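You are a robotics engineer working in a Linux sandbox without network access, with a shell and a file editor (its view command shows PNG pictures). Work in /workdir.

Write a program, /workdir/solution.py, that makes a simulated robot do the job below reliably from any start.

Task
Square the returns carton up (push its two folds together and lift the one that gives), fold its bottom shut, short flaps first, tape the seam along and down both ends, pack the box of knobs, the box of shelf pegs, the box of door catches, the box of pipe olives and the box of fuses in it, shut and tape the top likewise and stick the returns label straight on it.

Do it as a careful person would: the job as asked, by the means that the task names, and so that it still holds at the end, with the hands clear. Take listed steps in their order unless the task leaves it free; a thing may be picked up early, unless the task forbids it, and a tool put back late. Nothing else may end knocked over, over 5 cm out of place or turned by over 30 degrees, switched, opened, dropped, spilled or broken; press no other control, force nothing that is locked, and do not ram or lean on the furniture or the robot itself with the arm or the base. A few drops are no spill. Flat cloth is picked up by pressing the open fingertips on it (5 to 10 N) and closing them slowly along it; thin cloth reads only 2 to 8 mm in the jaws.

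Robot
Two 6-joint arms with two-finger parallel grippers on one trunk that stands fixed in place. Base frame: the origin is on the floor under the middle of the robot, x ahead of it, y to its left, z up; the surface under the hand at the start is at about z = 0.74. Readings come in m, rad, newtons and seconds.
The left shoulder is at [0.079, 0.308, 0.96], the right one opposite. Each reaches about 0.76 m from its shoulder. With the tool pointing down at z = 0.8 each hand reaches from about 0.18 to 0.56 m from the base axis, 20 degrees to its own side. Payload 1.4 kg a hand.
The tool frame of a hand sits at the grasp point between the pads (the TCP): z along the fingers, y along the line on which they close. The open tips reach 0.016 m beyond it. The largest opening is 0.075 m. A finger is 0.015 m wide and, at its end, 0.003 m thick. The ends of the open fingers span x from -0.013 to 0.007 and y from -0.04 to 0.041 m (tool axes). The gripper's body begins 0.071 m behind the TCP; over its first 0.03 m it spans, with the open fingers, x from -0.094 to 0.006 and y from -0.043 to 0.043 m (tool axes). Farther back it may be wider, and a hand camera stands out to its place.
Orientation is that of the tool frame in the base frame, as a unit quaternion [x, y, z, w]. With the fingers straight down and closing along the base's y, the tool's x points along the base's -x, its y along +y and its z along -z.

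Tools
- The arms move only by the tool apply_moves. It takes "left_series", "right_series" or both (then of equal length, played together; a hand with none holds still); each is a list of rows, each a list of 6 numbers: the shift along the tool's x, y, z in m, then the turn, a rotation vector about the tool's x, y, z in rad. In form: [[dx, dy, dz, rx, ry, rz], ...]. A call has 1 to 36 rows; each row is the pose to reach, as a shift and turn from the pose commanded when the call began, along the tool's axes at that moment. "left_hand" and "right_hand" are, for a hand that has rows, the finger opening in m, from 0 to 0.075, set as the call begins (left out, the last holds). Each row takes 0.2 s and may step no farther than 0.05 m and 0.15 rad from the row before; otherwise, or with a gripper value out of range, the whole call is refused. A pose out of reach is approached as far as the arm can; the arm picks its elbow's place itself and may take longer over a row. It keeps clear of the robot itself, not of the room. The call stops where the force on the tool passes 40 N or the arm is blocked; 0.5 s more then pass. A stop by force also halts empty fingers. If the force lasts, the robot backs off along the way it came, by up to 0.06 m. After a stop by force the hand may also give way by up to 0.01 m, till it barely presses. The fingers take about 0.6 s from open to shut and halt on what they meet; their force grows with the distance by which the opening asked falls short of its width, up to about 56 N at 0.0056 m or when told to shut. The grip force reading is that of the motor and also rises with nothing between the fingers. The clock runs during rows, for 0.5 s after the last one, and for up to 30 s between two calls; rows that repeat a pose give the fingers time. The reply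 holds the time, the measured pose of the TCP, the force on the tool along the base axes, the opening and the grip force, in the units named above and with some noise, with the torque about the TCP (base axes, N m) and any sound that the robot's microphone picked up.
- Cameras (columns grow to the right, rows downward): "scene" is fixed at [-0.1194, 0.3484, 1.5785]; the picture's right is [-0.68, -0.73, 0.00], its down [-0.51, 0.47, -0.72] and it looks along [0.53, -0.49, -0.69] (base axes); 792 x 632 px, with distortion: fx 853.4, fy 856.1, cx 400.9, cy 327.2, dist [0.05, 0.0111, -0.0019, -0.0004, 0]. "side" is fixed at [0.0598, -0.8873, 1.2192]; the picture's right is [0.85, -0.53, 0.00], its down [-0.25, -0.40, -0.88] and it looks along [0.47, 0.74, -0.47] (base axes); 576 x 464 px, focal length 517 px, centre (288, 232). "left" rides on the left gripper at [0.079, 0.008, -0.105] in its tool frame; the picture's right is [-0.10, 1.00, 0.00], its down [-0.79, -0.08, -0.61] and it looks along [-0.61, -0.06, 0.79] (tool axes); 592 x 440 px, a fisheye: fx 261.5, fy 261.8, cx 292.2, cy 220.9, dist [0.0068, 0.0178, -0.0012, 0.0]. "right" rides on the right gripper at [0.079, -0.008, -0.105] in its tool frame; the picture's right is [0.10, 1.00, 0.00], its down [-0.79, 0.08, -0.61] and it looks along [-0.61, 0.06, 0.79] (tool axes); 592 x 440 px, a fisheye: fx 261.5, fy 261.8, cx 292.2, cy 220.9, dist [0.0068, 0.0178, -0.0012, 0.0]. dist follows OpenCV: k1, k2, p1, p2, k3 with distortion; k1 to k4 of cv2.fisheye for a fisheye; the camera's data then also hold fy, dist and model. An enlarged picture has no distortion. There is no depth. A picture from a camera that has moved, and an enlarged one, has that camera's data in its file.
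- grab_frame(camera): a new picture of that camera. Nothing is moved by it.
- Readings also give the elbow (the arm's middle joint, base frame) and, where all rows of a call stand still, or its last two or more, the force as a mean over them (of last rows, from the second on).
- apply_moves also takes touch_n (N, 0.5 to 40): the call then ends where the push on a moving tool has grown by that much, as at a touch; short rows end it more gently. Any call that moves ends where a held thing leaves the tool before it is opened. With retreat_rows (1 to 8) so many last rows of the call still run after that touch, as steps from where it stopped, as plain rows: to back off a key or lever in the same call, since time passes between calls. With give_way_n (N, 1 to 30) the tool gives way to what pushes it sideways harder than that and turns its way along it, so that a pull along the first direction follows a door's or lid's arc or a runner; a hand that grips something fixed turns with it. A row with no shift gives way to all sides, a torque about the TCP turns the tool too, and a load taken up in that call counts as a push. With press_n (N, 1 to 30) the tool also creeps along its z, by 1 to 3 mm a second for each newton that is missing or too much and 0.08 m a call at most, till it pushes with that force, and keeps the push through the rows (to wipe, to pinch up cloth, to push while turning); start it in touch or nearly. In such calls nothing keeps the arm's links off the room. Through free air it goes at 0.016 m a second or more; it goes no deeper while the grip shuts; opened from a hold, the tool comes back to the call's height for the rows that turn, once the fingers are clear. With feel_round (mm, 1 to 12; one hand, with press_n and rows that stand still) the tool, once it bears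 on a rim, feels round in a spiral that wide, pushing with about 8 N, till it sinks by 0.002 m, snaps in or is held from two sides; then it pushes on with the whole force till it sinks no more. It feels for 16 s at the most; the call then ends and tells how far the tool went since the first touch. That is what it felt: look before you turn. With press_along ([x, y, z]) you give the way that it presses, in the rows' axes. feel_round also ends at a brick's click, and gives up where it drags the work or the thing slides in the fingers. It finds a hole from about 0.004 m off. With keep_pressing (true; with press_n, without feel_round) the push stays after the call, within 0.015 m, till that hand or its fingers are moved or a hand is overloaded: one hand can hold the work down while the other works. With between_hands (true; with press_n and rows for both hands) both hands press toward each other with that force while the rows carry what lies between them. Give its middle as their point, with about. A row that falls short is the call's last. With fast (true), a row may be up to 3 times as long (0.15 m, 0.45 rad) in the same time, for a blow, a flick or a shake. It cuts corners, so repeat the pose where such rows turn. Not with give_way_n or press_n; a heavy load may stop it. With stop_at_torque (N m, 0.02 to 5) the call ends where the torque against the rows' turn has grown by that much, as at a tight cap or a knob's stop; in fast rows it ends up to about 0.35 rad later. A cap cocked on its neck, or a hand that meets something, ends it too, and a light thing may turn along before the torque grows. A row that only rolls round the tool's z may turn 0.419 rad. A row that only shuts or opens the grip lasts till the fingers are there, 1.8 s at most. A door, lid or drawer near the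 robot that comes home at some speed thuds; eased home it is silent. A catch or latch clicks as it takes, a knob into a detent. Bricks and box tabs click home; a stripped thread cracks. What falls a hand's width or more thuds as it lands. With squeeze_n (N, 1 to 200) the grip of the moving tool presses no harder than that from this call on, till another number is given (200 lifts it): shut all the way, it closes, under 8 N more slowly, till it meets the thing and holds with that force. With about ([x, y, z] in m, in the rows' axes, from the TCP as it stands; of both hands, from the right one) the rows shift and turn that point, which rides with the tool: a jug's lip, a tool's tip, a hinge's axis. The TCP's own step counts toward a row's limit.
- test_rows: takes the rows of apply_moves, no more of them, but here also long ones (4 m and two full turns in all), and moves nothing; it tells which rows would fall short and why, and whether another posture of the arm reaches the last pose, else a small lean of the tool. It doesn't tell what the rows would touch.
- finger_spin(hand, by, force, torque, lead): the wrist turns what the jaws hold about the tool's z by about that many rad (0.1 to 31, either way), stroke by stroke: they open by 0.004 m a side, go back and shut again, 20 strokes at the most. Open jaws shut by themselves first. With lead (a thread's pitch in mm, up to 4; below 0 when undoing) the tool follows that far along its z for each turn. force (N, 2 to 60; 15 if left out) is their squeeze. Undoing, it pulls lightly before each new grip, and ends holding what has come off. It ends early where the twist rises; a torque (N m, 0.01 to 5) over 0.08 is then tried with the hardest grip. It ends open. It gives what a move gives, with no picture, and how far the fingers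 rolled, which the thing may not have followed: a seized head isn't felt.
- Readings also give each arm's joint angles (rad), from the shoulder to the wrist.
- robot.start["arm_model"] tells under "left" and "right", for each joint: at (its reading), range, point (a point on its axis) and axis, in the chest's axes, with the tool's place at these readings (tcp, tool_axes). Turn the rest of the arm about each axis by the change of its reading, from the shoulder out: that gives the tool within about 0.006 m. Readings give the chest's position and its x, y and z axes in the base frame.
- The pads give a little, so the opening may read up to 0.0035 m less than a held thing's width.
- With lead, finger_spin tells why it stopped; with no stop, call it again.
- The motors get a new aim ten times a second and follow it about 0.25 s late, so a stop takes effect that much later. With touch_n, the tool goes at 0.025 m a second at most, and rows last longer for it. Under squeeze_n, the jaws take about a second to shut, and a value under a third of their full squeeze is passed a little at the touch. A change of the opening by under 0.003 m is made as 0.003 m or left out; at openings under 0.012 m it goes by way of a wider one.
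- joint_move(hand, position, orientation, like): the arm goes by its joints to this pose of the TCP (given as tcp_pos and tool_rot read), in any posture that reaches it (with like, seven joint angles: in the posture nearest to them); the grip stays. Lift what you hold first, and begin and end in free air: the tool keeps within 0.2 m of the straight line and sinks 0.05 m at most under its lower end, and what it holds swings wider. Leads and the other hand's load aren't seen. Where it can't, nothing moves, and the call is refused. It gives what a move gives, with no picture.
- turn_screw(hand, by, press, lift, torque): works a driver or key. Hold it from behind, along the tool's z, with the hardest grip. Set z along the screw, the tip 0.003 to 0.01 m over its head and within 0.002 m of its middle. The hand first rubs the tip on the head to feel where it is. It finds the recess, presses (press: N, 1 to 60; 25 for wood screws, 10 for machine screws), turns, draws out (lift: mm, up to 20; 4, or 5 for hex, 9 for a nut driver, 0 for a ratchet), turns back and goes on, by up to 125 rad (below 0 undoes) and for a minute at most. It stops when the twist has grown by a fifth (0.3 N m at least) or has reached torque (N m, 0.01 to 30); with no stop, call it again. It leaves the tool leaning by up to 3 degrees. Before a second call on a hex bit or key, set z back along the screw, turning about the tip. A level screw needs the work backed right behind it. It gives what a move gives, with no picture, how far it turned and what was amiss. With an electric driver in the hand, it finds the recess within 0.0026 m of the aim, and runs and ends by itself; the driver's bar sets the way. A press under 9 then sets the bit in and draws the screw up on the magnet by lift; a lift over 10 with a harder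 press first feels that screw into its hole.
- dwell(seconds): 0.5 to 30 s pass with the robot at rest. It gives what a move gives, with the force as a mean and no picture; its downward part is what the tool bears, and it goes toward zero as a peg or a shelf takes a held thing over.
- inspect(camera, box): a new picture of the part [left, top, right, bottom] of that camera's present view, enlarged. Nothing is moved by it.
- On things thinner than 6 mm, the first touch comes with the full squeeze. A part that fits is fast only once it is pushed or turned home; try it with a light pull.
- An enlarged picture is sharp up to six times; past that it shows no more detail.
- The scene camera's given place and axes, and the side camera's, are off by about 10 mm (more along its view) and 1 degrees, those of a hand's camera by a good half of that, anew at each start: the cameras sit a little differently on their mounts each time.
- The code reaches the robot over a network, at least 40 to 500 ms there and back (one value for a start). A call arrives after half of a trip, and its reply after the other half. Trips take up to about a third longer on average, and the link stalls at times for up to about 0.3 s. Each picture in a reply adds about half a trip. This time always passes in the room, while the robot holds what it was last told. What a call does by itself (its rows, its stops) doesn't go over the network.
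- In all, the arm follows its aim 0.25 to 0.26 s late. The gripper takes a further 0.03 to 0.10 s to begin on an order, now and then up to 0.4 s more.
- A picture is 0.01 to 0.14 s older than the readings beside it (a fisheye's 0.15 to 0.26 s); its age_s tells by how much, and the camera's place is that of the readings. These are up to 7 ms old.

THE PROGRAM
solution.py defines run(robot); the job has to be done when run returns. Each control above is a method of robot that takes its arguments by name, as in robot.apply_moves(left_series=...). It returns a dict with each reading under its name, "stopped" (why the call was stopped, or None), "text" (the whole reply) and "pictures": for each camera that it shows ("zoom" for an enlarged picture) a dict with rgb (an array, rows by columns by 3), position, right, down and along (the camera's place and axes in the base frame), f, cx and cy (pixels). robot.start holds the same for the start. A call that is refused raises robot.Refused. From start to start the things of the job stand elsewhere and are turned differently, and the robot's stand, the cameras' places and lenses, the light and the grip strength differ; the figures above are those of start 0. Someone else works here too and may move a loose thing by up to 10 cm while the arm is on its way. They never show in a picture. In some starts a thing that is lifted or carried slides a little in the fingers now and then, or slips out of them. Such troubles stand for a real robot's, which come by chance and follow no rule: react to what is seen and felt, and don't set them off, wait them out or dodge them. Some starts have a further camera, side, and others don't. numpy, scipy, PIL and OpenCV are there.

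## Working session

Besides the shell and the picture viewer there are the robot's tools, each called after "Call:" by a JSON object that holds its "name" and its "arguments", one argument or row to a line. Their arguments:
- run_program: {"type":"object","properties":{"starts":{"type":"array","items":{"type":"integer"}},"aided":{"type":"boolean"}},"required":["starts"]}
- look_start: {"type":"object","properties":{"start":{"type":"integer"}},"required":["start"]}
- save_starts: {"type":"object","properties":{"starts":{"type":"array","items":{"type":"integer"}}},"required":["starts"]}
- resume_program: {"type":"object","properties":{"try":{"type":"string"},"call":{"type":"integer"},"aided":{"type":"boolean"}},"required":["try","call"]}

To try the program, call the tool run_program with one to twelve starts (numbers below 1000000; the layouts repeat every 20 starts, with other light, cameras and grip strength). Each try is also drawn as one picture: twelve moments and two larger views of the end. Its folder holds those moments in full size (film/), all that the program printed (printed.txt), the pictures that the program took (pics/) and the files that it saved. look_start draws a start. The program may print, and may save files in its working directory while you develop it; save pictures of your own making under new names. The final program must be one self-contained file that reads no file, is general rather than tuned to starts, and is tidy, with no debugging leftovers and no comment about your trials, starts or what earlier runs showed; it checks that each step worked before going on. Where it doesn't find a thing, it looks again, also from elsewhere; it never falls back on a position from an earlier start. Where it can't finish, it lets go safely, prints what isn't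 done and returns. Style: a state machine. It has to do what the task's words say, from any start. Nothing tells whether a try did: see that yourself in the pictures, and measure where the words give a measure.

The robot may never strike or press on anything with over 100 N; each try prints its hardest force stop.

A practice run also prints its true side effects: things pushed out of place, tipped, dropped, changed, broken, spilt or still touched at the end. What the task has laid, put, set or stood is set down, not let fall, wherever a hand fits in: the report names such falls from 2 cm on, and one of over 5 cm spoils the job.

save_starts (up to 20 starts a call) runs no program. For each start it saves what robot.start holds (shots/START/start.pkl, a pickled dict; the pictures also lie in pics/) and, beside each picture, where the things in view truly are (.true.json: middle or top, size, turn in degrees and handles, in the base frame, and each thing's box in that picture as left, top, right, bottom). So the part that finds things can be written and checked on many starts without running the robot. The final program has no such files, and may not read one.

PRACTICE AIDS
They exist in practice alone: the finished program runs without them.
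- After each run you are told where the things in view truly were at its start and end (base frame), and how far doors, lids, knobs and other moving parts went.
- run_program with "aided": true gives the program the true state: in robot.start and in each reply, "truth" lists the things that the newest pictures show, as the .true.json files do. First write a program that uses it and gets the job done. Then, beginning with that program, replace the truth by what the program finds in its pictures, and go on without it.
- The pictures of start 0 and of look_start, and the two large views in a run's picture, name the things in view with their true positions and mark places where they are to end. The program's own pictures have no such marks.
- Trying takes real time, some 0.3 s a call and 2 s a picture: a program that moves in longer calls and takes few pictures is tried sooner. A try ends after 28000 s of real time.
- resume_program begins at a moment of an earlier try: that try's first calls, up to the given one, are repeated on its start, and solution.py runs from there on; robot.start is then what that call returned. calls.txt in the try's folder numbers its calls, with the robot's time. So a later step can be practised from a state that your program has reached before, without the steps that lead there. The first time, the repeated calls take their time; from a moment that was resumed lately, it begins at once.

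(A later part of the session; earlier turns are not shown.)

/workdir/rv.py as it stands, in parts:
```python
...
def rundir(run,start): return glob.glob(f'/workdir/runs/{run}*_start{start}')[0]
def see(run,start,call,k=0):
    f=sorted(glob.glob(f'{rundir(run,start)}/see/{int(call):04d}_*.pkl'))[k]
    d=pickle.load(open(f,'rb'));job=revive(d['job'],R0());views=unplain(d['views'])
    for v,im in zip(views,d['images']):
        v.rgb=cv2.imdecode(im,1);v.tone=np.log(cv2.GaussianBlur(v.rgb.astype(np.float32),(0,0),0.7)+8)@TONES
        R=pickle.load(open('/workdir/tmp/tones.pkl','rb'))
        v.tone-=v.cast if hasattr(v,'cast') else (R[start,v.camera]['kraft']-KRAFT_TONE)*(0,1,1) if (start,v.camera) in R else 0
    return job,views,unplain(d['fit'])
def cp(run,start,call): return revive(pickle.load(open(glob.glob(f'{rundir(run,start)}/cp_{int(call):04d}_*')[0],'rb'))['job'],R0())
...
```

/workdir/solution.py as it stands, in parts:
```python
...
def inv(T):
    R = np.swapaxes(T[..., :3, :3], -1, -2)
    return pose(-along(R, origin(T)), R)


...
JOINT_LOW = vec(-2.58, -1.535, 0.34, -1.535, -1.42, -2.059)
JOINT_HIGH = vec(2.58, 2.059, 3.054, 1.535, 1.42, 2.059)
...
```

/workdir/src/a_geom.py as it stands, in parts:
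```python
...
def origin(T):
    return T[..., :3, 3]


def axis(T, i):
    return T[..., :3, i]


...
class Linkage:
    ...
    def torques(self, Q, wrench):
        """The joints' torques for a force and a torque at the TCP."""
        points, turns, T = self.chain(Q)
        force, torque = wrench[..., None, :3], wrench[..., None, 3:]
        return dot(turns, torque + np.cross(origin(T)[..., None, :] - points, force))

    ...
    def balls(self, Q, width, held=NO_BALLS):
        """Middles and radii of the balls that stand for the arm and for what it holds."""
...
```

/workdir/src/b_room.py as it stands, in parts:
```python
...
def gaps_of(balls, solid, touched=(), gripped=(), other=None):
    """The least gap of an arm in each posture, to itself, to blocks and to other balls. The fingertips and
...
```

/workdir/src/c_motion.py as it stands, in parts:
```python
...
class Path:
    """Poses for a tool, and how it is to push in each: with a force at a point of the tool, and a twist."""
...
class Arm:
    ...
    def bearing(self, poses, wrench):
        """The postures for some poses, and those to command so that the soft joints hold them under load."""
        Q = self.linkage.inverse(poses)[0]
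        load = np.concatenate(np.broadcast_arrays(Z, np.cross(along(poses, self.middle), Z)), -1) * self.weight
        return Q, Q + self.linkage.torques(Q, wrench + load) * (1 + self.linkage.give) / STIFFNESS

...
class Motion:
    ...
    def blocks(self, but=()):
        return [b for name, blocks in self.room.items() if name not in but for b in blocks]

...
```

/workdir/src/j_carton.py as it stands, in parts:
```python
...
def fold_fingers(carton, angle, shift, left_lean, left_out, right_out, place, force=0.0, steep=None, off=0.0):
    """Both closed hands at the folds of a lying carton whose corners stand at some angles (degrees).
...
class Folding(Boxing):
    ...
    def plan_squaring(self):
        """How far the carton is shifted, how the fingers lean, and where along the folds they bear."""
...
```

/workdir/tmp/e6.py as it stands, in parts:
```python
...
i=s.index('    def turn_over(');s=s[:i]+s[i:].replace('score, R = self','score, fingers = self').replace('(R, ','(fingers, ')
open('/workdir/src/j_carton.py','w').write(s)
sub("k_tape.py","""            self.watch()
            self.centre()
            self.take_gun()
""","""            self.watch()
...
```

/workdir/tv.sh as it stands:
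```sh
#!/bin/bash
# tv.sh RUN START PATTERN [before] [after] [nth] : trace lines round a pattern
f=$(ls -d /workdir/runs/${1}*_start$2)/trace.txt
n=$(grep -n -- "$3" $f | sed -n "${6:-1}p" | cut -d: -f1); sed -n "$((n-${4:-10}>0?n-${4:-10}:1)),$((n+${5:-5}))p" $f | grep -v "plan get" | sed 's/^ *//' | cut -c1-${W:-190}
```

```bash
cd /workdir && S='s/share \([0-9.]*\).* p \[\(.*\)\] wall.*yaw \(.*\) up/\1 [\2] yaw \3/'; W=230 ./tv.sh 065 206 "TROUBLE SQUARE" 16 28 | sed "$S"; echo ......; W=230 ./tv.sh 065 206 "TROUBLE BOTTOM_SHORT" 22 22 | sed "$S"
```

```text
plan square the carton: 0.0194 (59 of 144)
squaring 0.02 [15] [0.1] [0.55] [0.] 0.052 0.026
[111] t=159.8 l p=[398,-88,811] e=[1,-3,2] a=1 F=[2,-1,0] w=0 r p=[588,-497,811] e=[0,-3,4] a=1 F=[-1,0,0] w=0
see watch [115] sc+si+le+ri 0.98 [ 0.496 -0.291  0.747] yaw -64.6 0.00 corner 2 flaps [-1, 0, -1, 0] TRUE [0.461, -0.215, 0.742] yaw -65.0 tilt 0 bw=178
[116] t=162.2 l p=[394,-87,767] e=[-3,-1,3] a=0 F=[0,0,0] w=0 r p=[588,-497,767] e=[0,-3,4] a=0 F=[0,-1,0] w=0
[117] t=163.3 l p=[396,-84,760] e=[-1,2,-4] a=1 F=[-1,1,1] w=0 r p=[588,-495,761] e=[0,-1,-2] a=0 F=[-1,-1,0] w=0
[118] t=164.3 l p=[399,-86,762] e=[2,0,-2] a=0 F=[-1,1,1] w=0
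[119] t=165.2 l p=[400,-90,756] e=[1,0,-1] a=0 F=[-2,3,0] w=0 r p=[587,-491,756] e=[1,0,1] a=0 F=[2,-2,0] w=0
[120] t=166.6 l p=[400,-91,755] e=[-3,8,-4] a=2 F=[-4,6,6] w=0 r p=[581,-477,756] e=[-1,5,-2] a=1 F=[5,-4,1] w=0
[121] t=169.4 l p=[399,-90,755] e=[-4,10,-4] a=3 F=[-3,10,15] w=0 r p=[575,-475,769] e=[-8,3,-15] a=2 F=[7,-13,-2] w=0
[122] t=172.4 l p=[399,-88,754] e=[-4,10,-5] a=3 F=[-3,9,13] w=0 r p=[570,-464,814] e=[-9,1,-9] a=2 F=[8,-12,2] w=0
[123] t=174.3 l p=[399,-87,754] e=[-3,10,-4] a=3 F=[-1,6,8] w=0 r p=[567,-443,847] e=[-2,0,-9] a=1 F=[6,-8,3] w=0
span 0.4223 0.4025
[124] t=177.7 l p=[400,-89,750] e=[-9,22,-21] a=6 F=[-4,7,3] w=0 r p=[519,-321,923] e=[8,-11,19] a=4 F=[1,-3,11] w=0
[125] t=180.6 l p=[358,-2,888] e=[1,-4,-3] a=0 F=[2,-1,-1] w=0
[126] t=182.8 r p=[492,-267,893] e=[15,-29,37] a=5 F=[-1,-1,-1] w=0 | stopped: stopped in row 9 (right hand): the force on the tool passed its limit at 40 N (the readings are from after the stop); the commanded pose is now the mea
!!! TROUBLE SQUARE stopped in row 9 (right hand): the force on the tool passed its limit at 40 N (the readings are from after the stop)
[129] t=185.3 l p=[357,-2,887] e=[0,0,0] a=0 F=[-2,-1,0] w=0 r p=[489,-262,887] e=[0,1,0] a=0 F=[1,0,1] w=0
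[130] t=186.5 l p=[357,-2,887] e=[0,0,0] a=0 F=[0,0,0] w=0
=== SQUARE call 130 t=186.5 real 365
[131] t=191.1 l p=[410,-52,972] e=[0,0,0] a=0 F=[-2,5,-1] w=0 r p=[451,-333,911] e=[0,0,0] a=0 F=[3,0,-1] w=0
[132] t=192.3 l p=[414,-67,990] e=[0,-1,0] a=0 F=[-1,2,-1] w=0 r p=[444,-336,915] e=[1,0,-2] a=1 F=[-1,0,0] w=0
see watch [136] sc+si+le+ri 0.30 [ 0.495 -0.305  0.745] yaw -68.0 0.00 corner 3 flaps [0, -1, 3, -2] TRUE [0.459, -0.233, 0.742] yaw -70.0 tilt 0 rw=105 bw=75
see seek [138] sc+si+le+ri 0.65 [ 0.442 -0.188  0.824] yaw -70.4 0.00 corner 87 flaps [-4, 0, 6, 2] TRUE [0.459, -0.233, 0.742] yaw -70.0 tilt 0 rw=105 bw=75 
see unfold [138] sc+si+le+ri 0.68 [ 0.443 -0.188  0.824] yaw -70.4 0.00 corner 88 flaps [-4, 0, 87, 2] TRUE [0.459, -0.233, 0.742] yaw -70.0 tilt 0 rw=105 bw=
=== SQUARE call 138 t=192.3 real 422
=== STAND call 138 t=192.3 real 422
plan stand the carton up: 0.0219 (12 of 12)
stand right 28 70 [0.05  0.    0.074] [-0.34  0.   -0.94]
[139] t=225.8 l p=[282,44,1016] e=[-1,2,-3] a=1 F=[2,-1,0] w=0
[140] t=229.2 r p=[270,-182,937] e=[1,2,2] a=0 F=[-1,-1,-1] w=60
see watch [144] sc+si+le+ri 0.33 [ 0.44  -0.188  0.824] yaw -71.6 0.00 corner 88 flaps [-6, 0, 90, 2] TRUE [0.451, -0.232, 0.742] yaw -73.0 tilt 0 lw=64 bw=11
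see seek [146] sc+si+le+ri 0.69 [ 0.471 -0.302  0.816] yaw -73.8 0.00 corner 90 flaps [4, 1, 94, 8] TRUE [0.451, -0.232, 0.742] yaw -73.0 tilt 0 lw=64 bw=116
!!! TROUBLE STAND the carton has moved
[147] t=235.1 l p=[281,45,1015] e=[-1,1,-2] a=0 F=[1,0,1] w=0 r p=[271,-180,938] e=[0,2,2] a=0 F=[0,-1,0] w=60
[148] t=236.3 r p=[271,-180,938] e=[0,2,2] a=0 F=[-1,-1,0] w=60
=== STAND call 148 t=236.3 real 531
[149] t=238.7 l p=[334,-62,1016] e=[1,1,-1] a=0 F=[-3,2,-2] w=0 r p=[390,-259,977] e=[-1,1,0] a=0 F=[-2,0,-1] w=60
see watch [153] sc+si+le+ri 0.75 [ 0.472 -0.305  0.815] yaw -73.3 0.00 corner 93 flaps [5, 1, 99, 9] TRUE [0.451, -0.232, 0.742] yaw -73.0 tilt 0 bw=116 lw=64
=== STAND call 153 t=238.7 real 542
plan stand the carton up: 0.0256 (11 of 12)
stand right 28 70 [0.    0.    0.074] [ 0.  0. -1.]
[154] t=243.8 l p=[270,498,997] e=[0,-2,-3] a=0 F=[1,1,0] w=0
[155] t=248.8 r p=[312,-347,933] e=[-1,1,-1] a=0 F=[-1,-1,0] w=60
see watch [158] sc+si+ri 0.70 [ 0.472 -0.305  0.814] yaw -73.2 0.00 corner 93 flaps [5, 0, 98, 10] TRUE [0.451, -0.232, 0.742] yaw -73.0 tilt 0 bw=116 rw=64 lw=64
......
plan fold a flap: 0.0183 (1 of 1)
[187] t=295.4 l p=[394,56,1063] e=[-1,0,-5] a=1 F=[0,-1,1] w=50
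[188] t=297.2 r p=[477,-226,1040] e=[-2,2,-1] a=0 F=[-1,0,-1] w=52
see watch [192] sc+si+le+ri 0.73 [ 0.446 -0.114  0.877] yaw -48.9 1.00 corner 79 flaps [0, 4, 16, 0] TRUE [0.373, -0.158, 0.876] yaw -49.0 tilt 90 rw=66 lw=66
[193] t=300.2 r p=[498,-223,998] e=[0,0,0] a=0 F=[1,0,2] w=52
[194] t=302.6 r p=[498,-222,994] e=[0,1,-4] a=0 F=[-2,0,0] w=3/41
[195] t=305.9 r p=[472,-178,976] e=[1,-1,-1] a=1 F=[0,-1,5] w=3/42
[196] t=307.3 r p=[485,-201,996] e=[-1,1,2] a=0 F=[-2,-1,-1] w=50
[197] t=308.5 r p=[464,-197,1031] e=[-1,0,-2] a=0 F=[-1,-1,-2] w=50
see watch [201] sc+si+le+ri 0.86 [ 0.434 -0.115  0.877] yaw -43.6 1.00 corner 77 flaps [19, -2, 14, -1] TRUE [0.362, -0.165, 0.876] yaw -44.0 tilt 90 rbf=19 b
plan push two flaps in: 0.0119 (1 of 1)
[202] t=313.6 l p=[309,-16,1034] e=[0,0,-2] a=1 F=[1,0,1] w=0 r p=[500,-181,1043] e=[1,0,0] a=0 F=[2,0,0] w=0
see watch [206] sc+si+le+ri 0.90 [ 0.433 -0.116  0.877] yaw -43.6 1.00 corner 77 flaps [19, -5, 16, 0] TRUE [0.362, -0.165, 0.876] yaw -44.0 tilt 90 rbf=19 bb
[207] t=315.9 l p=[333,-25,1004] e=[-2,2,1] a=1 F=[0,-1,1] w=0 r p=[518,-196,1001] e=[2,1,-3] a=0 F=[0,0,0] w=0
tips [-0.  2.] [0.067 0.063]
[208] t=317.3 l p=[351,-58,993] e=[-1,-4,-3] a=1 F=[-4,6,-2] w=0 r p=[506,-166,997] e=[7,4,0] a=1 F=[4,-2,4] w=0
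tips [34. 30.] [0.065 0.066]
[209] t=318.4 l p=[363,-72,979] e=[-3,3,6] a=1 F=[-4,6,2] w=0 r p=[498,-149,993] e=[13,0,19] a=5 F=[3,-1,7] w=0
tips [54. 44.] [0.067 0.074]
[210] t=319.5 l p=[367,-78,965] e=[-2,3,6] a=0 F=[-2,2,6] w=0 r p=[496,-143,981] e=[15,0,22] a=5 F=[2,-2,8] w=0
tips [68. 54.] [0.065 0.07 ]
[211] t=320.5 l p=[368,-81,960] e=[-3,2,13] a=1 F=[-1,2,8] w=0 r p=[495,-144,975] e=[15,-3,27] a=5 F=[2,-2,7] w=0 | right hand out of reach, approached as far as the arm can: row 2 (row 2: the arm would meet the other arm; short b
!!! TROUBLE BOTTOM_SHORT right hand out of reach, approached as far as the arm can
[214] t=321.5 l p=[368,-80,957] e=[0,1,0] a=0 F=[-2,3,8] w=0 r p=[491,-143,970] e=[0,0,-1] a=0 F=[4,-2,6] w=0
[215] t=322.7 l p=[368,-80,957] e=[0,1,0] a=0 F=[-2,2,8] w=0
[216] t=323.8 l p=[358,-71,952] e=[-9,10,-65] a=5 F=[-4,5,0] w=0 r p=[469,-137,976] e=[-9,-4,-52] a=7 F=[2,-1,1] w=0 | left hand out of reach, approached as far as the arm can: row 2 (row 2: the arm would meet the other arm; short
!!! in recovery ease_off left hand out of reach, approached as far as the arm can
=== BOTTOM_SHORT call 218 t=324.7 real 780
[219] t=325.7 l p=[357,-77,952] e=[-24,-118,-128] a=79 F=[-1,0,0] w=0 | left hand out of reach, approached as far as the arm can: row 1 (row 1: the arm would meet the other arm; short by 0.013 m and 0.035 rad)
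!!! TROUBLE BOTTOM_SHORT left hand out of reach, approached as far as the arm can
[222] t=328.2 l p=[361,-67,961] e=[0,0,0] a=0 F=[-1,2,0] w=0 r p=[472,-143,982] e=[1,-1,0] a=0 F=[-1,-2,1] w=0
[223] t=329.4 l p=[361,-68,961] e=[-1,0,0] a=0 F=[-1,0,0] w=0
[224] t=330.5 l p=[357,-61,976] e=[-5,6,-46] a=2 F=[-1,2,-1] w=0 r p=[472,-144,995] e=[1,-3,-7] a=0 F=[-2,-2,-2] w=0 | left hand out of reach, approached as far as the arm can: row 2 (row 2: the arm would meet the other arm; short
!!! in recovery ease_off left hand out of reach, approached as far as the arm can
=== BOTTOM_SHORT call 226 t=332.2 real 803
[227] t=334.0 l p=[324,5,1079] e=[1,-2,-1] a=0 F=[2,-1,2] w=0
[228] t=337.2 r p=[283,-170,1086] e=[0,1,1] a=1 F=[1,1,2] w=0
see watch [232] sc+si+le+ri 0.33 [ 0.448 -0.11   0.879] yaw -39.4 1.00 corner 78 flaps [23, 4, 24, 3] TRUE [0.28, -0.124, 0.871] yaw -9.0 tilt 89 bbf=-13 rbf=
see seek [234] sc+si+le+ri 0.55 [ 0.325 -0.047  0.874] yaw -8.6 1.00 corner 72 flaps [18, -4, 14, 0] TRUE [0.28, -0.124, 0.871] yaw -9.0 tilt 89 bbf=-13 rbf=2
see unfold [234] sc+si+le+ri 0.57 [ 0.326 -0.047  0.873] yaw -8.3 1.00 corner 71 flaps [19, -4, 1, -2] TRUE [0.28, -0.124, 0.871] yaw -9.0 tilt 89 bbf=-13 rbf
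=== BOTTOM_SHORT call 234 t=337.2 real 840
pinch centre 1 left 0.0181 [0.05  0.    0.074] [-0.64  0.   -0.77]
pinch centre 3 right 0.0203 [0.    0.    0.074] [ 0.34  0.   -0.94]
plan draw the carton into place: 0.0203 (2 of 2)
[235] t=353.3 r p=[271,-126,1037] e=[0,1,-2] a=0 F=[-1,-1,-2] w=50
```

```bash
cd /workdir && ls runs/065_start206/see | head -60; cat rv.py | head -60; W=260 ./tv.sh 065 202 "TROUBLE SQUARE" 4 8
```

```text
0001_000_flat.jpg
0001_000_flat.pkl
0004_002_learn.jpg
0004_002_learn.pkl
0005_004_learn.jpg
0005_004_learn.pkl
0009_006_learn.jpg
0009_006_learn.pkl
0010_008_learn.jpg
0010_008_learn.pkl
0013_010_learn.jpg
0013_010_learn.pkl
0014_012_learn.jpg
0014_012_learn.pkl
0017_014_learn.jpg
0017_014_learn.pkl
0018_016_learn.jpg
0018_016_learn.pkl
0021_018_learn.jpg
0021_018_learn.pkl
0022_020_learn.jpg
0022_020_learn.pkl
0025_022_learn.jpg
0025_022_learn.pkl
0025_024_learn.jpg
0025_024_learn.pkl
0028_026_learn.jpg
0028_026_learn.pkl
0028_028_learn.jpg
0028_028_learn.pkl
0030_030_learn.jpg
0030_030_learn.pkl
0030_032_learn.jpg
0030_032_learn.pkl
0030_034_locate_tape_gun.jpg
0030_035_locate_label.jpg
0030_036_locate_knobs.jpg
0030_037_locate_shelf_pegs.jpg
0030_038_locate_door_catches.jpg
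0030_039_locate_pipe_olives.jpg
0030_040_locate_fuses.jpg
0035_041_confirm_knobs.jpg
0035_041_confirm_knobs.pkl
0053_043_confirm_knobs.jpg
0053_043_confirm_knobs.pkl
0058_045_confirm_door_catches.jpg
0058_045_confirm_door_catches.pkl
0070_047_confirm_door_catches.jpg
0070_047_confirm_door_catches.pkl
0074_049_confirm_pipe_olives.jpg
0074_049_confirm_pipe_olives.pkl
0090_051_confirm_pipe_olives.jpg
0090_051_confirm_pipe_olives.pkl
0094_053_confirm_fuses.jpg
0094_053_confirm_fuses.pkl
0110_055_confirm_fuses.jpg
0110_055_confirm_fuses.pkl
0115_057_watch.jpg
0115_057_watch.pkl
0136_059_watch.jpg
"""review helpers: from rv import *; job,views,fit=see('051',5,'0036')"""
import sys,os,glob,pickle
sys.path.insert(0,'/workdir')
exec(''.join(open(f).read() for f in sorted(glob.glob('/workdir/src/*.py'))))
def note(*a): print(*a)
class R0:
    Refused=Exception
def rundir(run,start): return glob.glob(f'/workdir/runs/{run}*_start{start}')[0]
def see(run,start,call,k=0):
    f=sorted(glob.glob(f'{rundir(run,start)}/see/{int(call):04d}_*.pkl'))[k]
    d=pickle.load(open(f,'rb'));job=revive(d['job'],R0());views=unplain(d['views'])
    for v,im in zip(views,d['images']):
        v.rgb=cv2.imdecode(im,1);v.tone=np.log(cv2.GaussianBlur(v.rgb.astype(np.float32),(0,0),0.7)+8)@TONES
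        R=pickle.load(open('/workdir/tmp/tones.pkl','rb'))
        v.tone-=v.cast if hasattr(v,'cast') else (R[start,v.camera]['kraft']-KRAFT_TONE)*(0,1,1) if (start,v.camera) in R else 0
    return job,views,unplain(d['fit'])
def cp(run,start,call): return revive(pickle.load(open(glob.glob(f'{rundir(run,start)}/cp_{int(call):04d}_*')[0],'rb'))['job'],R0())
def tile(ims,cols,w=520,out='/workdir/tmp/a.png'):
    ims=[cv2.resize(i,(w,int(w*ims[0].shape[0]/ims[0].shape[1])),interpolation=cv2.INTER_AREA if i.shape[1]>w else cv2.INTER_CUBIC) for i in ims]
    ims+=[0*ims[0]]*(-len(ims)%cols)
    cv2.imwrite(out,np.vstack([np.hstack(ims[i:i+cols]) for i in range(0,len(ims),cols)])[:,:,::-1])
def mark(im,uv,c=(0,255,0),s=1,o=(0,0),r=2):
    for p in np.reshape(uv,(-1,2)): cv2.circle(im,tuple((((p-o+0.5)*s-0.5)*16).astype(int).tolist()),int(16*r),c,-1,cv2.LINE_AA,4)
def pic(run,start,call):
    d=rundir(run,start);calls=[int(l.split()[0]) for l in open(d+'/calls.txt') if 'grab_frame' in l or 'inspect' in l]
    fs=sorted(glob.glob(d+'/pics/*.png'),key=lambda f:int(os.path.basename(f).split('_')[0]))[-len(calls):]
    return cv2.imread(fs[calls.index(call)])[:,:,::-1].copy()
[99] t=149.4 l p=[443,-52,761] e=[-1,1,-3] a=0 F=[-3,3,1] w=0
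[100] t=150.3 l p=[446,-58,756] e=[0,0,-1] a=0 F=[-2,3,0] w=0 r p=[600,-482,802] e=[16,-4,46] a=5 F=[-2,0,13] w=0
[101] t=151.8 l p=[444,-59,754] e=[-5,8,-5] a=2 F=[-4,5,7] w=0 r p=[600,-481,802] e=[20,-13,44] a=6 F=[-2,-3,10] w=0
[102] t=153.3 l p=[443,-56,756] e=[-6,11,-3] a=3 F=[1,-1,1] w=0 r p=[580,-446,764] e=[-1,19,-20] a=7 F=[2,0,2] w=0 | stopped: stopped in row 4 (right hand): the force on the tool passed its limit at 40 N (the readings are from after the stop); the commanded po
!!! TROUBLE SQUARE stopped in row 4 (right hand): the force on the tool passed its limit at 40 N (the readings are from after the stop)
[105] t=156.2 l p=[446,-58,754] e=[1,1,0] a=0 F=[-1,2,0] w=0 r p=[576,-440,764] e=[0,0,0] a=0 F=[-2,0,0] w=0
[106] t=157.4 l p=[446,-58,754] e=[1,1,0] a=0 F=[-1,1,0] w=0
[107] t=158.8 l p=[439,-52,808] e=[-2,2,-6] a=1 F=[-2,1,-1] w=0 r p=[565,-443,819] e=[0,3,-4] a=1 F=[-3,1,-2] w=0
=== SQUARE call 107 t=158.8 real 301
[108] t=162.8 l p=[410,-122,932] e=[0,2,-5] a=1 F=[2,-2,0] w=0 r p=[498,-317,921] e=[-1,-1,-2] a=0 F=[2,-1,0] w=0
see watch [112] sc+si+le+ri share 0.95 m 0.95 n 660 0.95/0.98/0.93/0.97 p [ 0.516 -0.265  0.746] wall [ 0.49  -0.184  0.741] yaw -71.9 up 0.00 corner 2 flaps [0, -1, -1, 0] TRUE [0.491, -0.182, 0.742] yaw -72.0 tilt 0 bw=178
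=== CLEAR call 112 t=162.8 real 314
site [ 0.425 -0.15   0.74 ] -50.0 0.0
```

```bash
cd /workdir && W=260 ./tv.sh 065 202 "TROUBLE SQUARE" 14 0 | head -12; grep -n "^126 \|^126\b" runs/065_start206/calls.txt | cut -c1-300; cat > tmp/v1.py <<'E'
from rv import *
d=rundir('065',206)
fs=[sorted(glob.glob(f'{d}/see/{c}_*.jpg'))[0] for c in ('0138','0146','0153')]
ims=[cv2.imread(f)[:,:,::-1] for f in fs]
print([i.shape for i in ims])
cv2.imwrite('tmp/a.png',np.vstack([cv2.resize(i,(1500,int(1500*i.shape[0]/i.shape[1]))) for i in ims])[:,:,::-1])
E
./py tmp/v1.py
```

```text
[87] t=136.8 r p=[344,-519,759] e=[-1,1,1] a=0 F=[0,0,1] w=75
[88] t=138.5 r p=[324,-534,824] e=[2,0,-3] a=1 F=[2,-1,-2] w=75
see confirm fuses [91] sc+si+ri share 0.50 m 0.70 n 60 0.55/0.41 p [ 0.348 -0.518  0.751] yaw 120.4 TRUE [0.351, -0.517, 0.754] 121.0 0
=== SQUARE call 91 t=138.5 real 263
plan square the carton: 0.0036 (17 of 144)
squaring 0.02 [15] [0.1] [0.4] [0.] 0.041 -0.004
[92] t=144.2 l p=[445,-47,812] e=[0,6,3] a=0 F=[-2,2,0] w=0 r p=[587,-482,811] e=[2,-1,3] a=0 q=0.76/0.77 F=[5,-2,1] w=12
see watch [96] sc+si+le+ri share 0.97 m 0.97 n 525 0.95/0.98/0.97/0.99 p [ 0.518 -0.269  0.746] wall [ 0.491 -0.188  0.741] yaw -71.6 up 0.00 corner 2 flaps [-1, 0, -1, 0] TRUE [0.492, -0.187, 0.742] yaw -71.0 tilt 0 bw=178
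[97] t=147.2 l p=[444,-53,767] e=[-1,0,3] a=0 F=[0,0,1] w=0 r p=[600,-483,802] e=[15,-2,39] a=4 q=0.84/0.88 F=[-2,-1,11] w=0
[98] t=148.3 l p=[443,-52,761] e=[-2,1,-3] a=0 F=[-1,0,0] w=0
[99] t=149.4 l p=[443,-52,761] e=[-1,1,-3] a=0 F=[-3,3,1] w=0
[100] t=150.3 l p=[446,-58,756] e=[0,0,-1] a=0 F=[-2,3,0] w=0 r p=[600,-482,802] e=[16,-4,46] a=5 F=[-2,0,13] w=0
126:126 182.8 s apply_moves
[(420, 2112, 3), (420, 2112, 3), (420, 2112, 3)]
```

View /workdir/tmp/a.png

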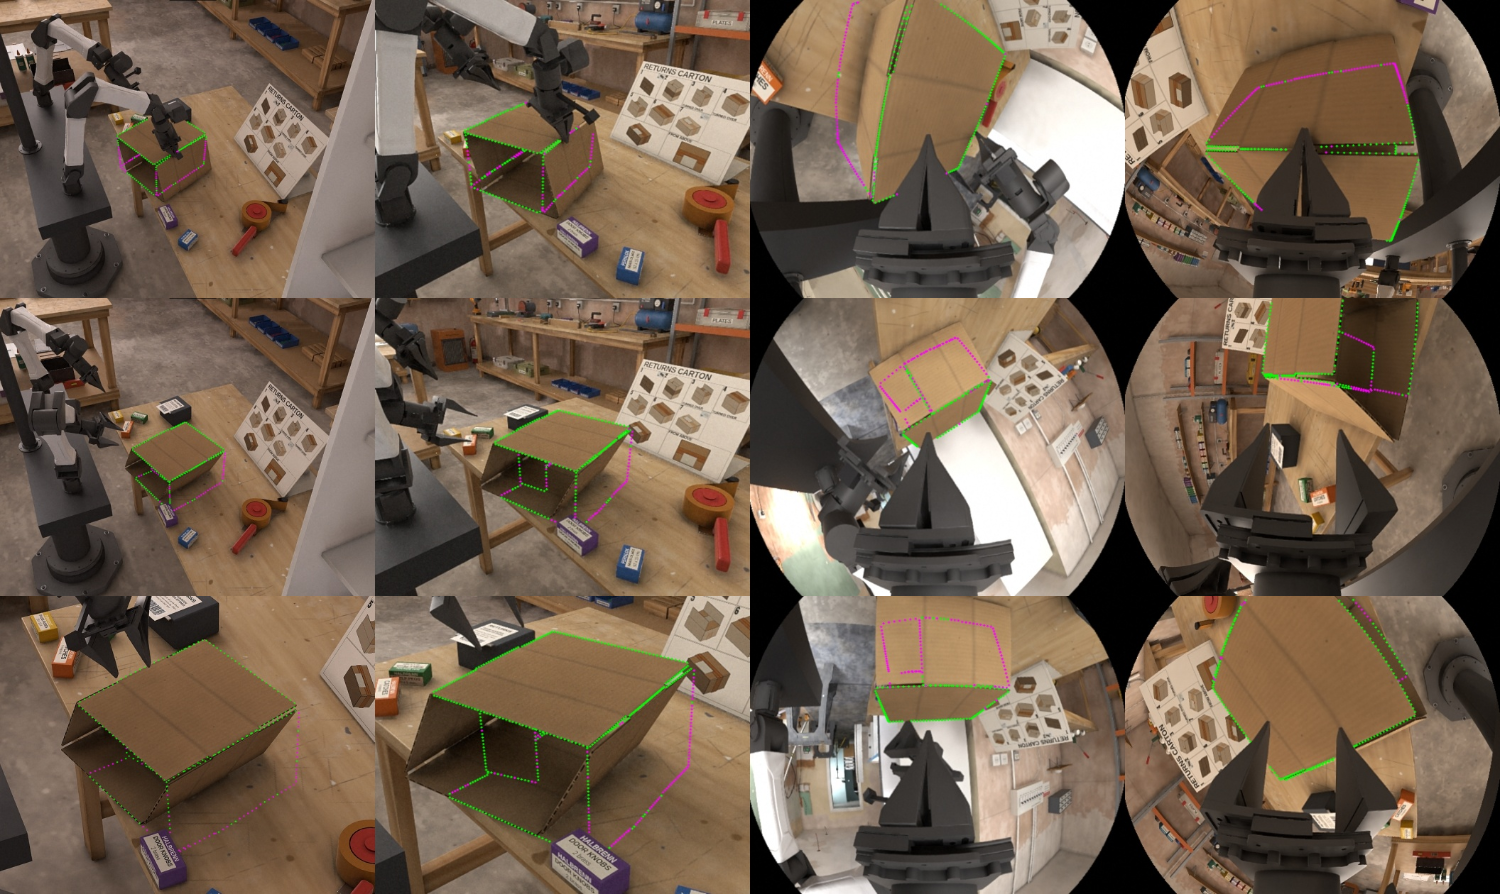

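```bash
cd /workdir && ls runs/065_start206 | head -30; cat src/z_dev.py | cut -c1-220 | head -90; grep -n "def torques" -A14 src/a_geom.py
```

```text
calls.txt
cp_0000_SURVEY.pkl
cp_0030_CLEAR.pkl
cp_0110_SQUARE.pkl
cp_0130_SQUARE.pkl
cp_0138_SQUARE.pkl
cp_0138_STAND.pkl
cp_0148_STAND.pkl
cp_0153_STAND.pkl
cp_0173_BOTTOM_SHORT.pkl
cp_0218_BOTTOM_SHORT.pkl
cp_0226_BOTTOM_SHORT.pkl
cp_0234_BOTTOM_SHORT.pkl
cp_0299_BOTTOM_LONG.pkl
cp_0347_BOTTOM_TAPE.pkl
cp_0475_TURN.pkl
cp_0501_PACK.pkl
cp_0538_PACK.pkl
cp_0552_PACK.pkl
cp_0557_PACK.pkl
cp_0599_PACK.pkl
cp_0628_PACK.pkl
cp_0633_PACK.pkl
cp_0661_PACK.pkl
cp_0666_PACK.pkl
film
film.png
pics
printed.txt
see


# ---- development only -------------------------------------------------------
np.set_printoptions(suppress=True, linewidth=200)
def dev_start():
    m = re.search(r"start(\d+)", os.getcwd()); return int(m.group(1)) if m else -1
def plain(o):
    if isinstance(o, enum.Enum): return ("@enum", o.name)
    if isinstance(o, dict): return ("@dict", [(plain(k), plain(v)) for k, v in o.items()])
    if isinstance(o, (list, tuple)): return ("@list" if isinstance(o, list) else "@tuple", [plain(v) for v in o])
    if globals().get(type(o).__name__) is type(o) and type(o).__name__ != "Rotation":
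        return ("@obj", type(o).__name__, {k: plain(v) for k, v in o.__dict__.items() if k not in ("robot", "mishaps", "motion", "tone", "rgb", "views_seen", "reply", "last", "truth") and not (k == "arms" and isinstance(
    return o
def unplain(o):
    if not isinstance(o, tuple): return o
    if o[0] == "@enum": return State[o[1].replace("LABEL", "PEEL")]
    if o[0] == "@dict": return {unplain(k): unplain(v) for k, v in o[1]}
    if o[0] == "@obj":
        x = object.__new__(globals()[o[1]]); x.__dict__.update({k: unplain(v) for k, v in o[2].items()}); return x
    return (list if o[0] == "@list" else tuple)(unplain(v) for v in o[1])
def dev_truth(self):
    T = getattr(self.eyes, "truth", {})
    c = T.get("returns carton")
    if not c: return ""
    return f" TRUE {c['centre']} yaw {c['yaw']} tilt {c['tilt']} " + " ".join("".join(w[0] for w in n.split()[2:]) + f"={t['now']:.0f}" for n, t in T.items() if "now" in t and "carton" in n and abs(t["now"]) > 3)
def show(self, label, views, fit):
    if fit is None: return note(f"  see {label}: nothing")
    t = fit.thing
    s = f"  see {label} [{self.calls()}] {'+'.join(v.camera[:2] for v in views)} share {fit.share:.2f} m {fit.merit:.2f} n {fit.count} " + "/".join(f"{(m > 0.3).mean():.2f}" if len(m) else "-" for m in fit.met)
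    if isinstance(t, Carton):
        s += f" p {origin(t.T).round(3)} wall {origin(t.wall(3)).round(3)} yaw {deg(yaw_of(axis(t.T, 0))):.1f} up {axis(t.T, 2)[2]:.2f} corner {deg(t.corner):.0f} flaps {[round(deg(t.flaps[1, k])) for k in range(4)]}" + 
    else:
        s += f" p {at(t.T, GUN_MIDDLE if isinstance(t, Gun) else NOWHERE).round(3)} yaw {deg(yaw_of(axis(t.T, 0))):.1f}"
        for n, k in getattr(self.eyes, "truth", {}).items():
            if n.split()[-1] in label.split() and "carton" not in n: s += f" TRUE {k.get('centre')} {k.get('yaw')} {k.get('tilt')}"
    note(s)
    os.makedirs("see", exist_ok=True)
    name = f"see/{self.calls():04d}_{len(os.listdir('see')):03d}_{label.split(' shown')[0].replace(' ', '_')}"
    shown = [v for v in views if True][-4:] if len(views) != len(fit.cameras) else views
    ims = []
    for v in views[:16]:
        match = [T for T in fit.cameras if gap(T, v.T)[0] < 0.06 and gap(T, v.T)[1] < 0.25]
        if not match: continue
        T0, v.T = v.T, min(match, key=lambda T: gap(T, v.T)[0] + gap(T, v.T)[1])
        im = v.rgb.copy(); O = Outline(v, t, self.screens("carton") if isinstance(t, Carton) else (), spacing=6)
        for p, k in zip(O.uv, O.met()): cv2.circle(im, tuple((p * 16).astype(int)), 18, (0, 255, 0) if k > 0.3 else (255, 0, 255), -1, cv2.LINE_AA, 4)
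        v.T = T0
        ims.append(cv2.resize(im, (528, 420), interpolation=cv2.INTER_AREA))
    if ims: cv2.imwrite(name + ".jpg", np.hstack(ims[:4])[:, :, ::-1])
    if len(views) <= 4:
        with open(name + ".pkl", "wb") as f:
            pickle.dump({"job": plain(self), "views": plain(views), "fit": plain(t), "images": [cv2.imencode(".jpg", v.rgb, [cv2.IMWRITE_JPEG_QUALITY, 97, cv2.IMWRITE_JPEG_SAMPLING_FACTOR, cv2.IMWRITE_JPEG_SAMPLING_FACTO
def checkpoint(self):
    t = getattr(self, "reply", self.robot.start)["time_s"]
    note(f"=== {self.state.name} call {self.calls()} t={t:.1f} real {time.time() - T_REAL:.0f}")
    with open(f"cp_{self.calls():04d}_{self.state.name}.pkl", "wb") as f: pickle.dump({"t": t, "call": self.calls(), "job": plain(self)}, f)
    return self.state.name in STOP
def dump(self, views):
    with open("survey.pkl", "wb") as f:
        pickle.dump({"job": plain(self), "views": plain(views), "images": [cv2.imencode(".jpg", v.rgb, [cv2.IMWRITE_JPEG_QUALITY, 97, cv2.IMWRITE_JPEG_SAMPLING_FACTOR, cv2.IMWRITE_JPEG_SAMPLING_FACTOR_444])[1] for v in v
    if DUMP_ONLY: raise SystemExit
Job.show, Job.checkpoint, Job.dump = show, checkpoint, dump
T_REAL = time.time()
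def revive(data, robot):
    job = unplain(data); job.robot = robot; job.__dict__.setdefault("taped", None); job.mishaps = Trouble, robot.Refused, ValueError, LookupError; job.eyes.motion, job.eyes.arms = job, job.arms
    return job
def run(robot):
    import traceback
    robot.no_side = dev_start() // 20 % 2 == 1 and NO_SIDE
    job = None
    if robot.start["time_s"] > 0:
        found = []
        for f in glob.glob(f"/workdir/runs/{RESUME}*_start{dev_start()}/cp_*.pkl"):
            call = int(os.path.basename(f).split("_")[1])
            try: t = [float(l.split()[1]) for l in open(os.path.dirname(f) + "/calls.txt") if l.split()[0] == str(call)]
            except OSError: continue
            if t and abs(t[0] - robot.start["time_s"]) < 2.5: found.append(f)
        f = max(found); d = pickle.load(open(f, "rb"))
        job = revive(d["job"], robot); job.base = d["call"]; job.tries = dict.fromkeys(State, 0); note("resumed", f)
    else: job = Job(robot)
    try: (EXPERIMENT or Job.run)(job)
    except SystemExit: pass
    except Exception: note("!!! CRASH", traceback.format_exc()); raise
STOP, NO_SIDE, EXPERIMENT, RESUME, DUMP_ONLY = (), True, None, "", False
260:    def torques(self, Q, wrench):
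261-        """The joints' torques for a force and a torque at the TCP."""
262-        points, turns, T = self.chain(Q)
263-        force, torque = wrench[..., None, :3], wrench[..., None, 3:]
264-        return dot(turns, torque + np.cross(origin(T)[..., None, :] - points, force))
265-
266-    def step(self, Q, nudge):
267-        """A small turn of the joints that gives a small shift and turn of the tool, as far as that is cheap."""
268-        weights = vec(1, 1, 1, 0.15, 0.15, 0.15)
269-        J = self.torques(Q, np.diag(weights))
270-        return J.T @ np.linalg.solve(J @ J.T + 0.035 ** 2 * np.eye(6), weights * nudge)
271-
272-    def inverse(self, T):
273-        """Elbow-up readings for a tool pose, and how far (rad) they stay from their limits."""
274-        T = inv(self.base) @ T
```

```bash
cd /workdir && grep -h "!!! TROUBLE" runs/06[235]_start*/trace.txt | sed 's/stopped in row [0-9]* //' | cut -c13-110 | sort | uniq -c | sort -rn | head -50; cat > tmp/v2.py <<'E'
from rv import *
job=cp('065',206,110)
shift,style=job.plan_squaring()
job2,_,_=see('065',206,115)
_,_,c=see('065',206,115)
ang=np.arange(105,138,4.)
poses,push=fold_fingers(c,ang,shift,*style,6,steep=75)['right']
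arm=job.arms['right']
Q,loaded=arm.bearing(poses,Path(poses,push).wrench)
for a,T,q in zip(ang,poses,Q):
    J=arm.linkage.torques(q,np.eye(6))
    Ji=np.linalg.inv(J.T)
    print(a,origin(T).round(3),axis(T,2).round(2),q.round(2),np.abs(Ji[:3]).sum(1).round(1), gaps_of(arm.balls(q,0),job.blocks(['carton','table'])).round(3))
print(JOINT_LOW,JOINT_HIGH)
E
./py tmp/v2.py; grep -o "stopped in row 9.*" runs/065_start206/trace.txt | head -2
```

```text
      6 TOP_TAPE right hand out of reach, approached as far as the arm can
      6 TOP_SHORT (left hand): the arm was blocked (hand on something outside)
      6 BOTTOM_TAPE the arms can't slide the carton into place
      6 BOTTOM_TAPE (right hand): the held thing left the tool
      5 BOTTOM_TAPE the roller doesn't stay on the carton's end
      5 BOTTOM_LONG (left hand): the arm was blocked (hand on something outside)
      4 PACK the arms can't reach the pipe olives
      3 PACK the door catches isn't where it was thought to be
      3 CLEAR there is no way to move the pipe olives aside
      3 BOTTOM_TAPE the arms can't tape the carton where it stands
      2 TURN the carton isn't seen
      2 TURN the arms can't turn the carton over
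      2 TOP_TAPE (left hand): the arm was blocked (hand on something outside)
      2 STOW the tape gun can't be found
      2 SQUARE (right hand): the force on the tool passed its limit at 40 N (the readings are from after t
      2 SQUARE (left hand): the force on the tool passed its limit at 40 N (the readings are from after th
      2 PACK the shelf pegs has met something in the carton
      2 PACK the right hand doesn't get down round the shelf pegs
      2 PACK the pipe olives can't be found
      2 PACK right hand out of reach, approached as far as the arm can
      2 PACK left hand out of reach, approached as far as the arm can
      2 BOTTOM_TAPE the tape gun isn't where it was thought to be
      2 BOTTOM_TAPE the carton isn't seen
      2 BOTTOM_TAPE the arms can't shift the gun
      2 BOTTOM_TAPE left hand out of reach, approached as far as the arm can
      1 TURN the carton isn't upright
      1 TOP_TAPE the tape has gaps
      1 TOP_TAPE the roller doesn't stay on the carton's end
      1 TOP_TAPE the gun has slipped in the hand
      1 TOP_TAPE left hand out of reach, approached as far as the arm can
      1 TOP_TAPE an arm finds no free way
      1 TOP_LONG (left hand): the arm was blocked (hand on something outside)
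      1 STOW (right hand): the held thing left the tool
      1 STAND the carton has moved
      1 SQUARE the carton isn't square
      1 PACK the shelf pegs isn't where it was thought to be
      1 PACK the right hand doesn't get down round the door catches
      1 PACK the right hand can't pack the shelf pegs
      1 PACK the pipe olives isn't where it was thought to be
      1 PACK the left hand has missed the fuses
      1 PACK the knobs isn't where it was thought to be
      1 PACK the knobs can't be found
      1 PACK the fuses isn't where it was thought to be
      1 PACK the door catches can't be found
      1 PACK (right hand): the held thing left the tool
      1 PACK (right hand): the force on the tool passed its limit at 40 N (the readings are from after the
      1 CLEAR the right hand doesn't get down round the pipe olives
      1 CLEAR the right hand doesn't get down round the fuses
      1 CLEAR the left hand has missed the fuses
      1 CLEAR the left hand doesn't get down round the fuses
  plan square the carton: 0.0194 (59 of 144)
  squaring 0.02 [15] [0.1] [0.55] [0.] 0.052 0.026
105.0 [ 0.511 -0.31   0.904] [ 0.65 -0.25 -0.72] [ 0.17  0.31  1.96  0.13  0.37 -0.61] [10.   9.3  7.7] 0.168
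109.0 [ 0.507 -0.3    0.901] [ 0.66 -0.26 -0.71] [ 0.2   0.3   1.98  0.12  0.4  -0.59] [10.   9.8  7.7] 0.168
113.0 [ 0.502 -0.29   0.897] [ 0.66 -0.27 -0.7 ] [ 0.24  0.3   2.01  0.1   0.43 -0.57] [10.1 10.3  7.8] 0.168
117.0 [ 0.497 -0.28   0.892] [ 0.66 -0.27 -0.7 ] [ 0.27  0.31  2.03  0.08  0.47 -0.55] [10.2 10.7  7.8] 0.168
121.0 [ 0.493 -0.271  0.886] [ 0.67 -0.28 -0.69] [ 0.3   0.32  2.05  0.06  0.49 -0.53] [10.2 11.1  7.8] 0.167
125.0 [ 0.489 -0.262  0.88 ] [ 0.67 -0.28 -0.69] [ 0.33  0.33  2.06  0.05  0.51 -0.5 ] [10.2 11.4  7.8] 0.167
129.0 [ 0.485 -0.253  0.873] [ 0.67 -0.28 -0.69] [ 0.35  0.34  2.07  0.03  0.53 -0.48] [10.3 11.7  7.8] 0.166
133.0 [ 0.481 -0.245  0.865] [ 0.67 -0.28 -0.69] [ 0.38  0.36  2.08  0.02  0.54 -0.46] [10.3 12.   7.8] 0.163
137.0 [ 0.477 -0.238  0.857] [ 0.67 -0.28 -0.69] [ 0.4   0.38  2.09 -0.    0.56 -0.43] [10.4 12.2  7.7] 0.159
[-2.58  -1.535  0.34  -1.535 -1.42  -2.059] [2.58  2.059 3.054 1.535 1.42  2.059]
stopped in row 9 (right hand): the force on the tool passed its limit at 40 N (the readings are from after the stop); the commanded pose is now the measured one
stopped in row 9 (right hand): the force on the tool passed its limit at 40 N (the readings are from after the stop)
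```

```bash
cd /workdir && S='s/share \([0-9.]*\).* p \[\(.*\)\] wall.*yaw \(.*\) up/\1 [\2] yaw \3/'; W=200 ./tv.sh 065 202 "=== SQUARE" 0 12 3 | sed "$S"; grep -H "squaring" runs/06[1235]_start*/trace.txt | sed 's/runs.//; s/.trace.txt://' | awk '{s=$1; sub(/.*start/,"",s); print s%20, $0}' | sort -n | awk '$NF<0.012 || $(NF-1)<0.012'; cat > tmp/v1.py <<'E'
from rv import *
d=rundir('065',202)
fs=[sorted(glob.glob(f'{d}/see/{c}_*.jpg'))[0] for c in ('0096',)]
ims=[cv2.imread(f)[:,:,::-1] for f in fs]
cv2.imwrite('tmp/a.png',np.vstack([cv2.resize(i,(1600,int(1600*i.shape[0]/i.shape[1]))) for i in ims])[:,:,::-1])
E
./py tmp/v1.py
```

```text
=== SQUARE call 112 t=162.8 real 315
plan square the carton: 0.0075 (43 of 144)
squaring 0.02 [15] [0.1] [0.4] [0.] 0.044 -0.001
[113] t=170.2 l p=[444,-49,812] e=[-1,0,3] a=0 F=[-3,3,1] w=0 r p=[583,-478,809] e=[1,0,1] a=1 F=[-4,1,0] w=0
see watch [117] sc+si+le+ri 0.97 [ 0.516 -0.264  0.746] yaw -72.0 0.00 corner 2 flaps [0, -1, -1, 0] TRUE [0.491, -0.182, 0.742]
[118] t=173.3 l p=[446,-49,765] e=[2,0,1] a=0 F=[-2,1,1] w=0 r p=[581,-478,767] e=[-1,0,3] a=0 F=[1,0,1] w=0
[119] t=174.4 r p=[581,-477,761] e=[-2,1,-2] a=0 F=[-1,1,1] w=0
[120] t=175.5 r p=[583,-478,763] e=[0,0,-1] a=0 F=[-1,-1,0] w=0
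[121] t=176.5 l p=[446,-50,757] e=[1,2,0] a=0 F=[-4,3,0] w=0 r p=[582,-475,755] e=[1,-1,-1] a=0 F=[4,0,4] w=0
[122] t=178.0 l p=[449,-57,754] e=[0,5,-5] a=1 F=[-2,4,4] w=0 r p=[576,-460,756] e=[-1,4,-3] a=1 F=[4,-4,1] w=0
[123] t=180.9 l p=[448,-56,754] e=[-1,6,-5] a=2 F=[-1,9,14] w=0 r p=[566,-457,765] e=[-13,4,-19] a=4 F=[6,-14,-1] w=0
[124] t=183.9 l p=[448,-55,753] e=[-1,6,-5] a=1 F=[1,8,14] w=0 r p=[563,-448,805] e=[-12,0,-17] a=3 F=[6,-14,2] w=0
[125] t=185.8 l p=[448,-53,753] e=[-1,6,-5] a=2 F=[-1,6,6] w=0 r p=[566,-425,846] e=[-4,-1,-10] a=2 F=[4,-8,2] w=0
2 061_start82  squaring 0.02 [15] [0.1] [0.4] [0.] 0.022 -0.004
2 065_start202  squaring 0.02 [15] [0.1] [0.4] [0.] 0.041 -0.004
2 065_start202  squaring 0.02 [15] [0.1] [0.4] [0.] 0.044 -0.001
```

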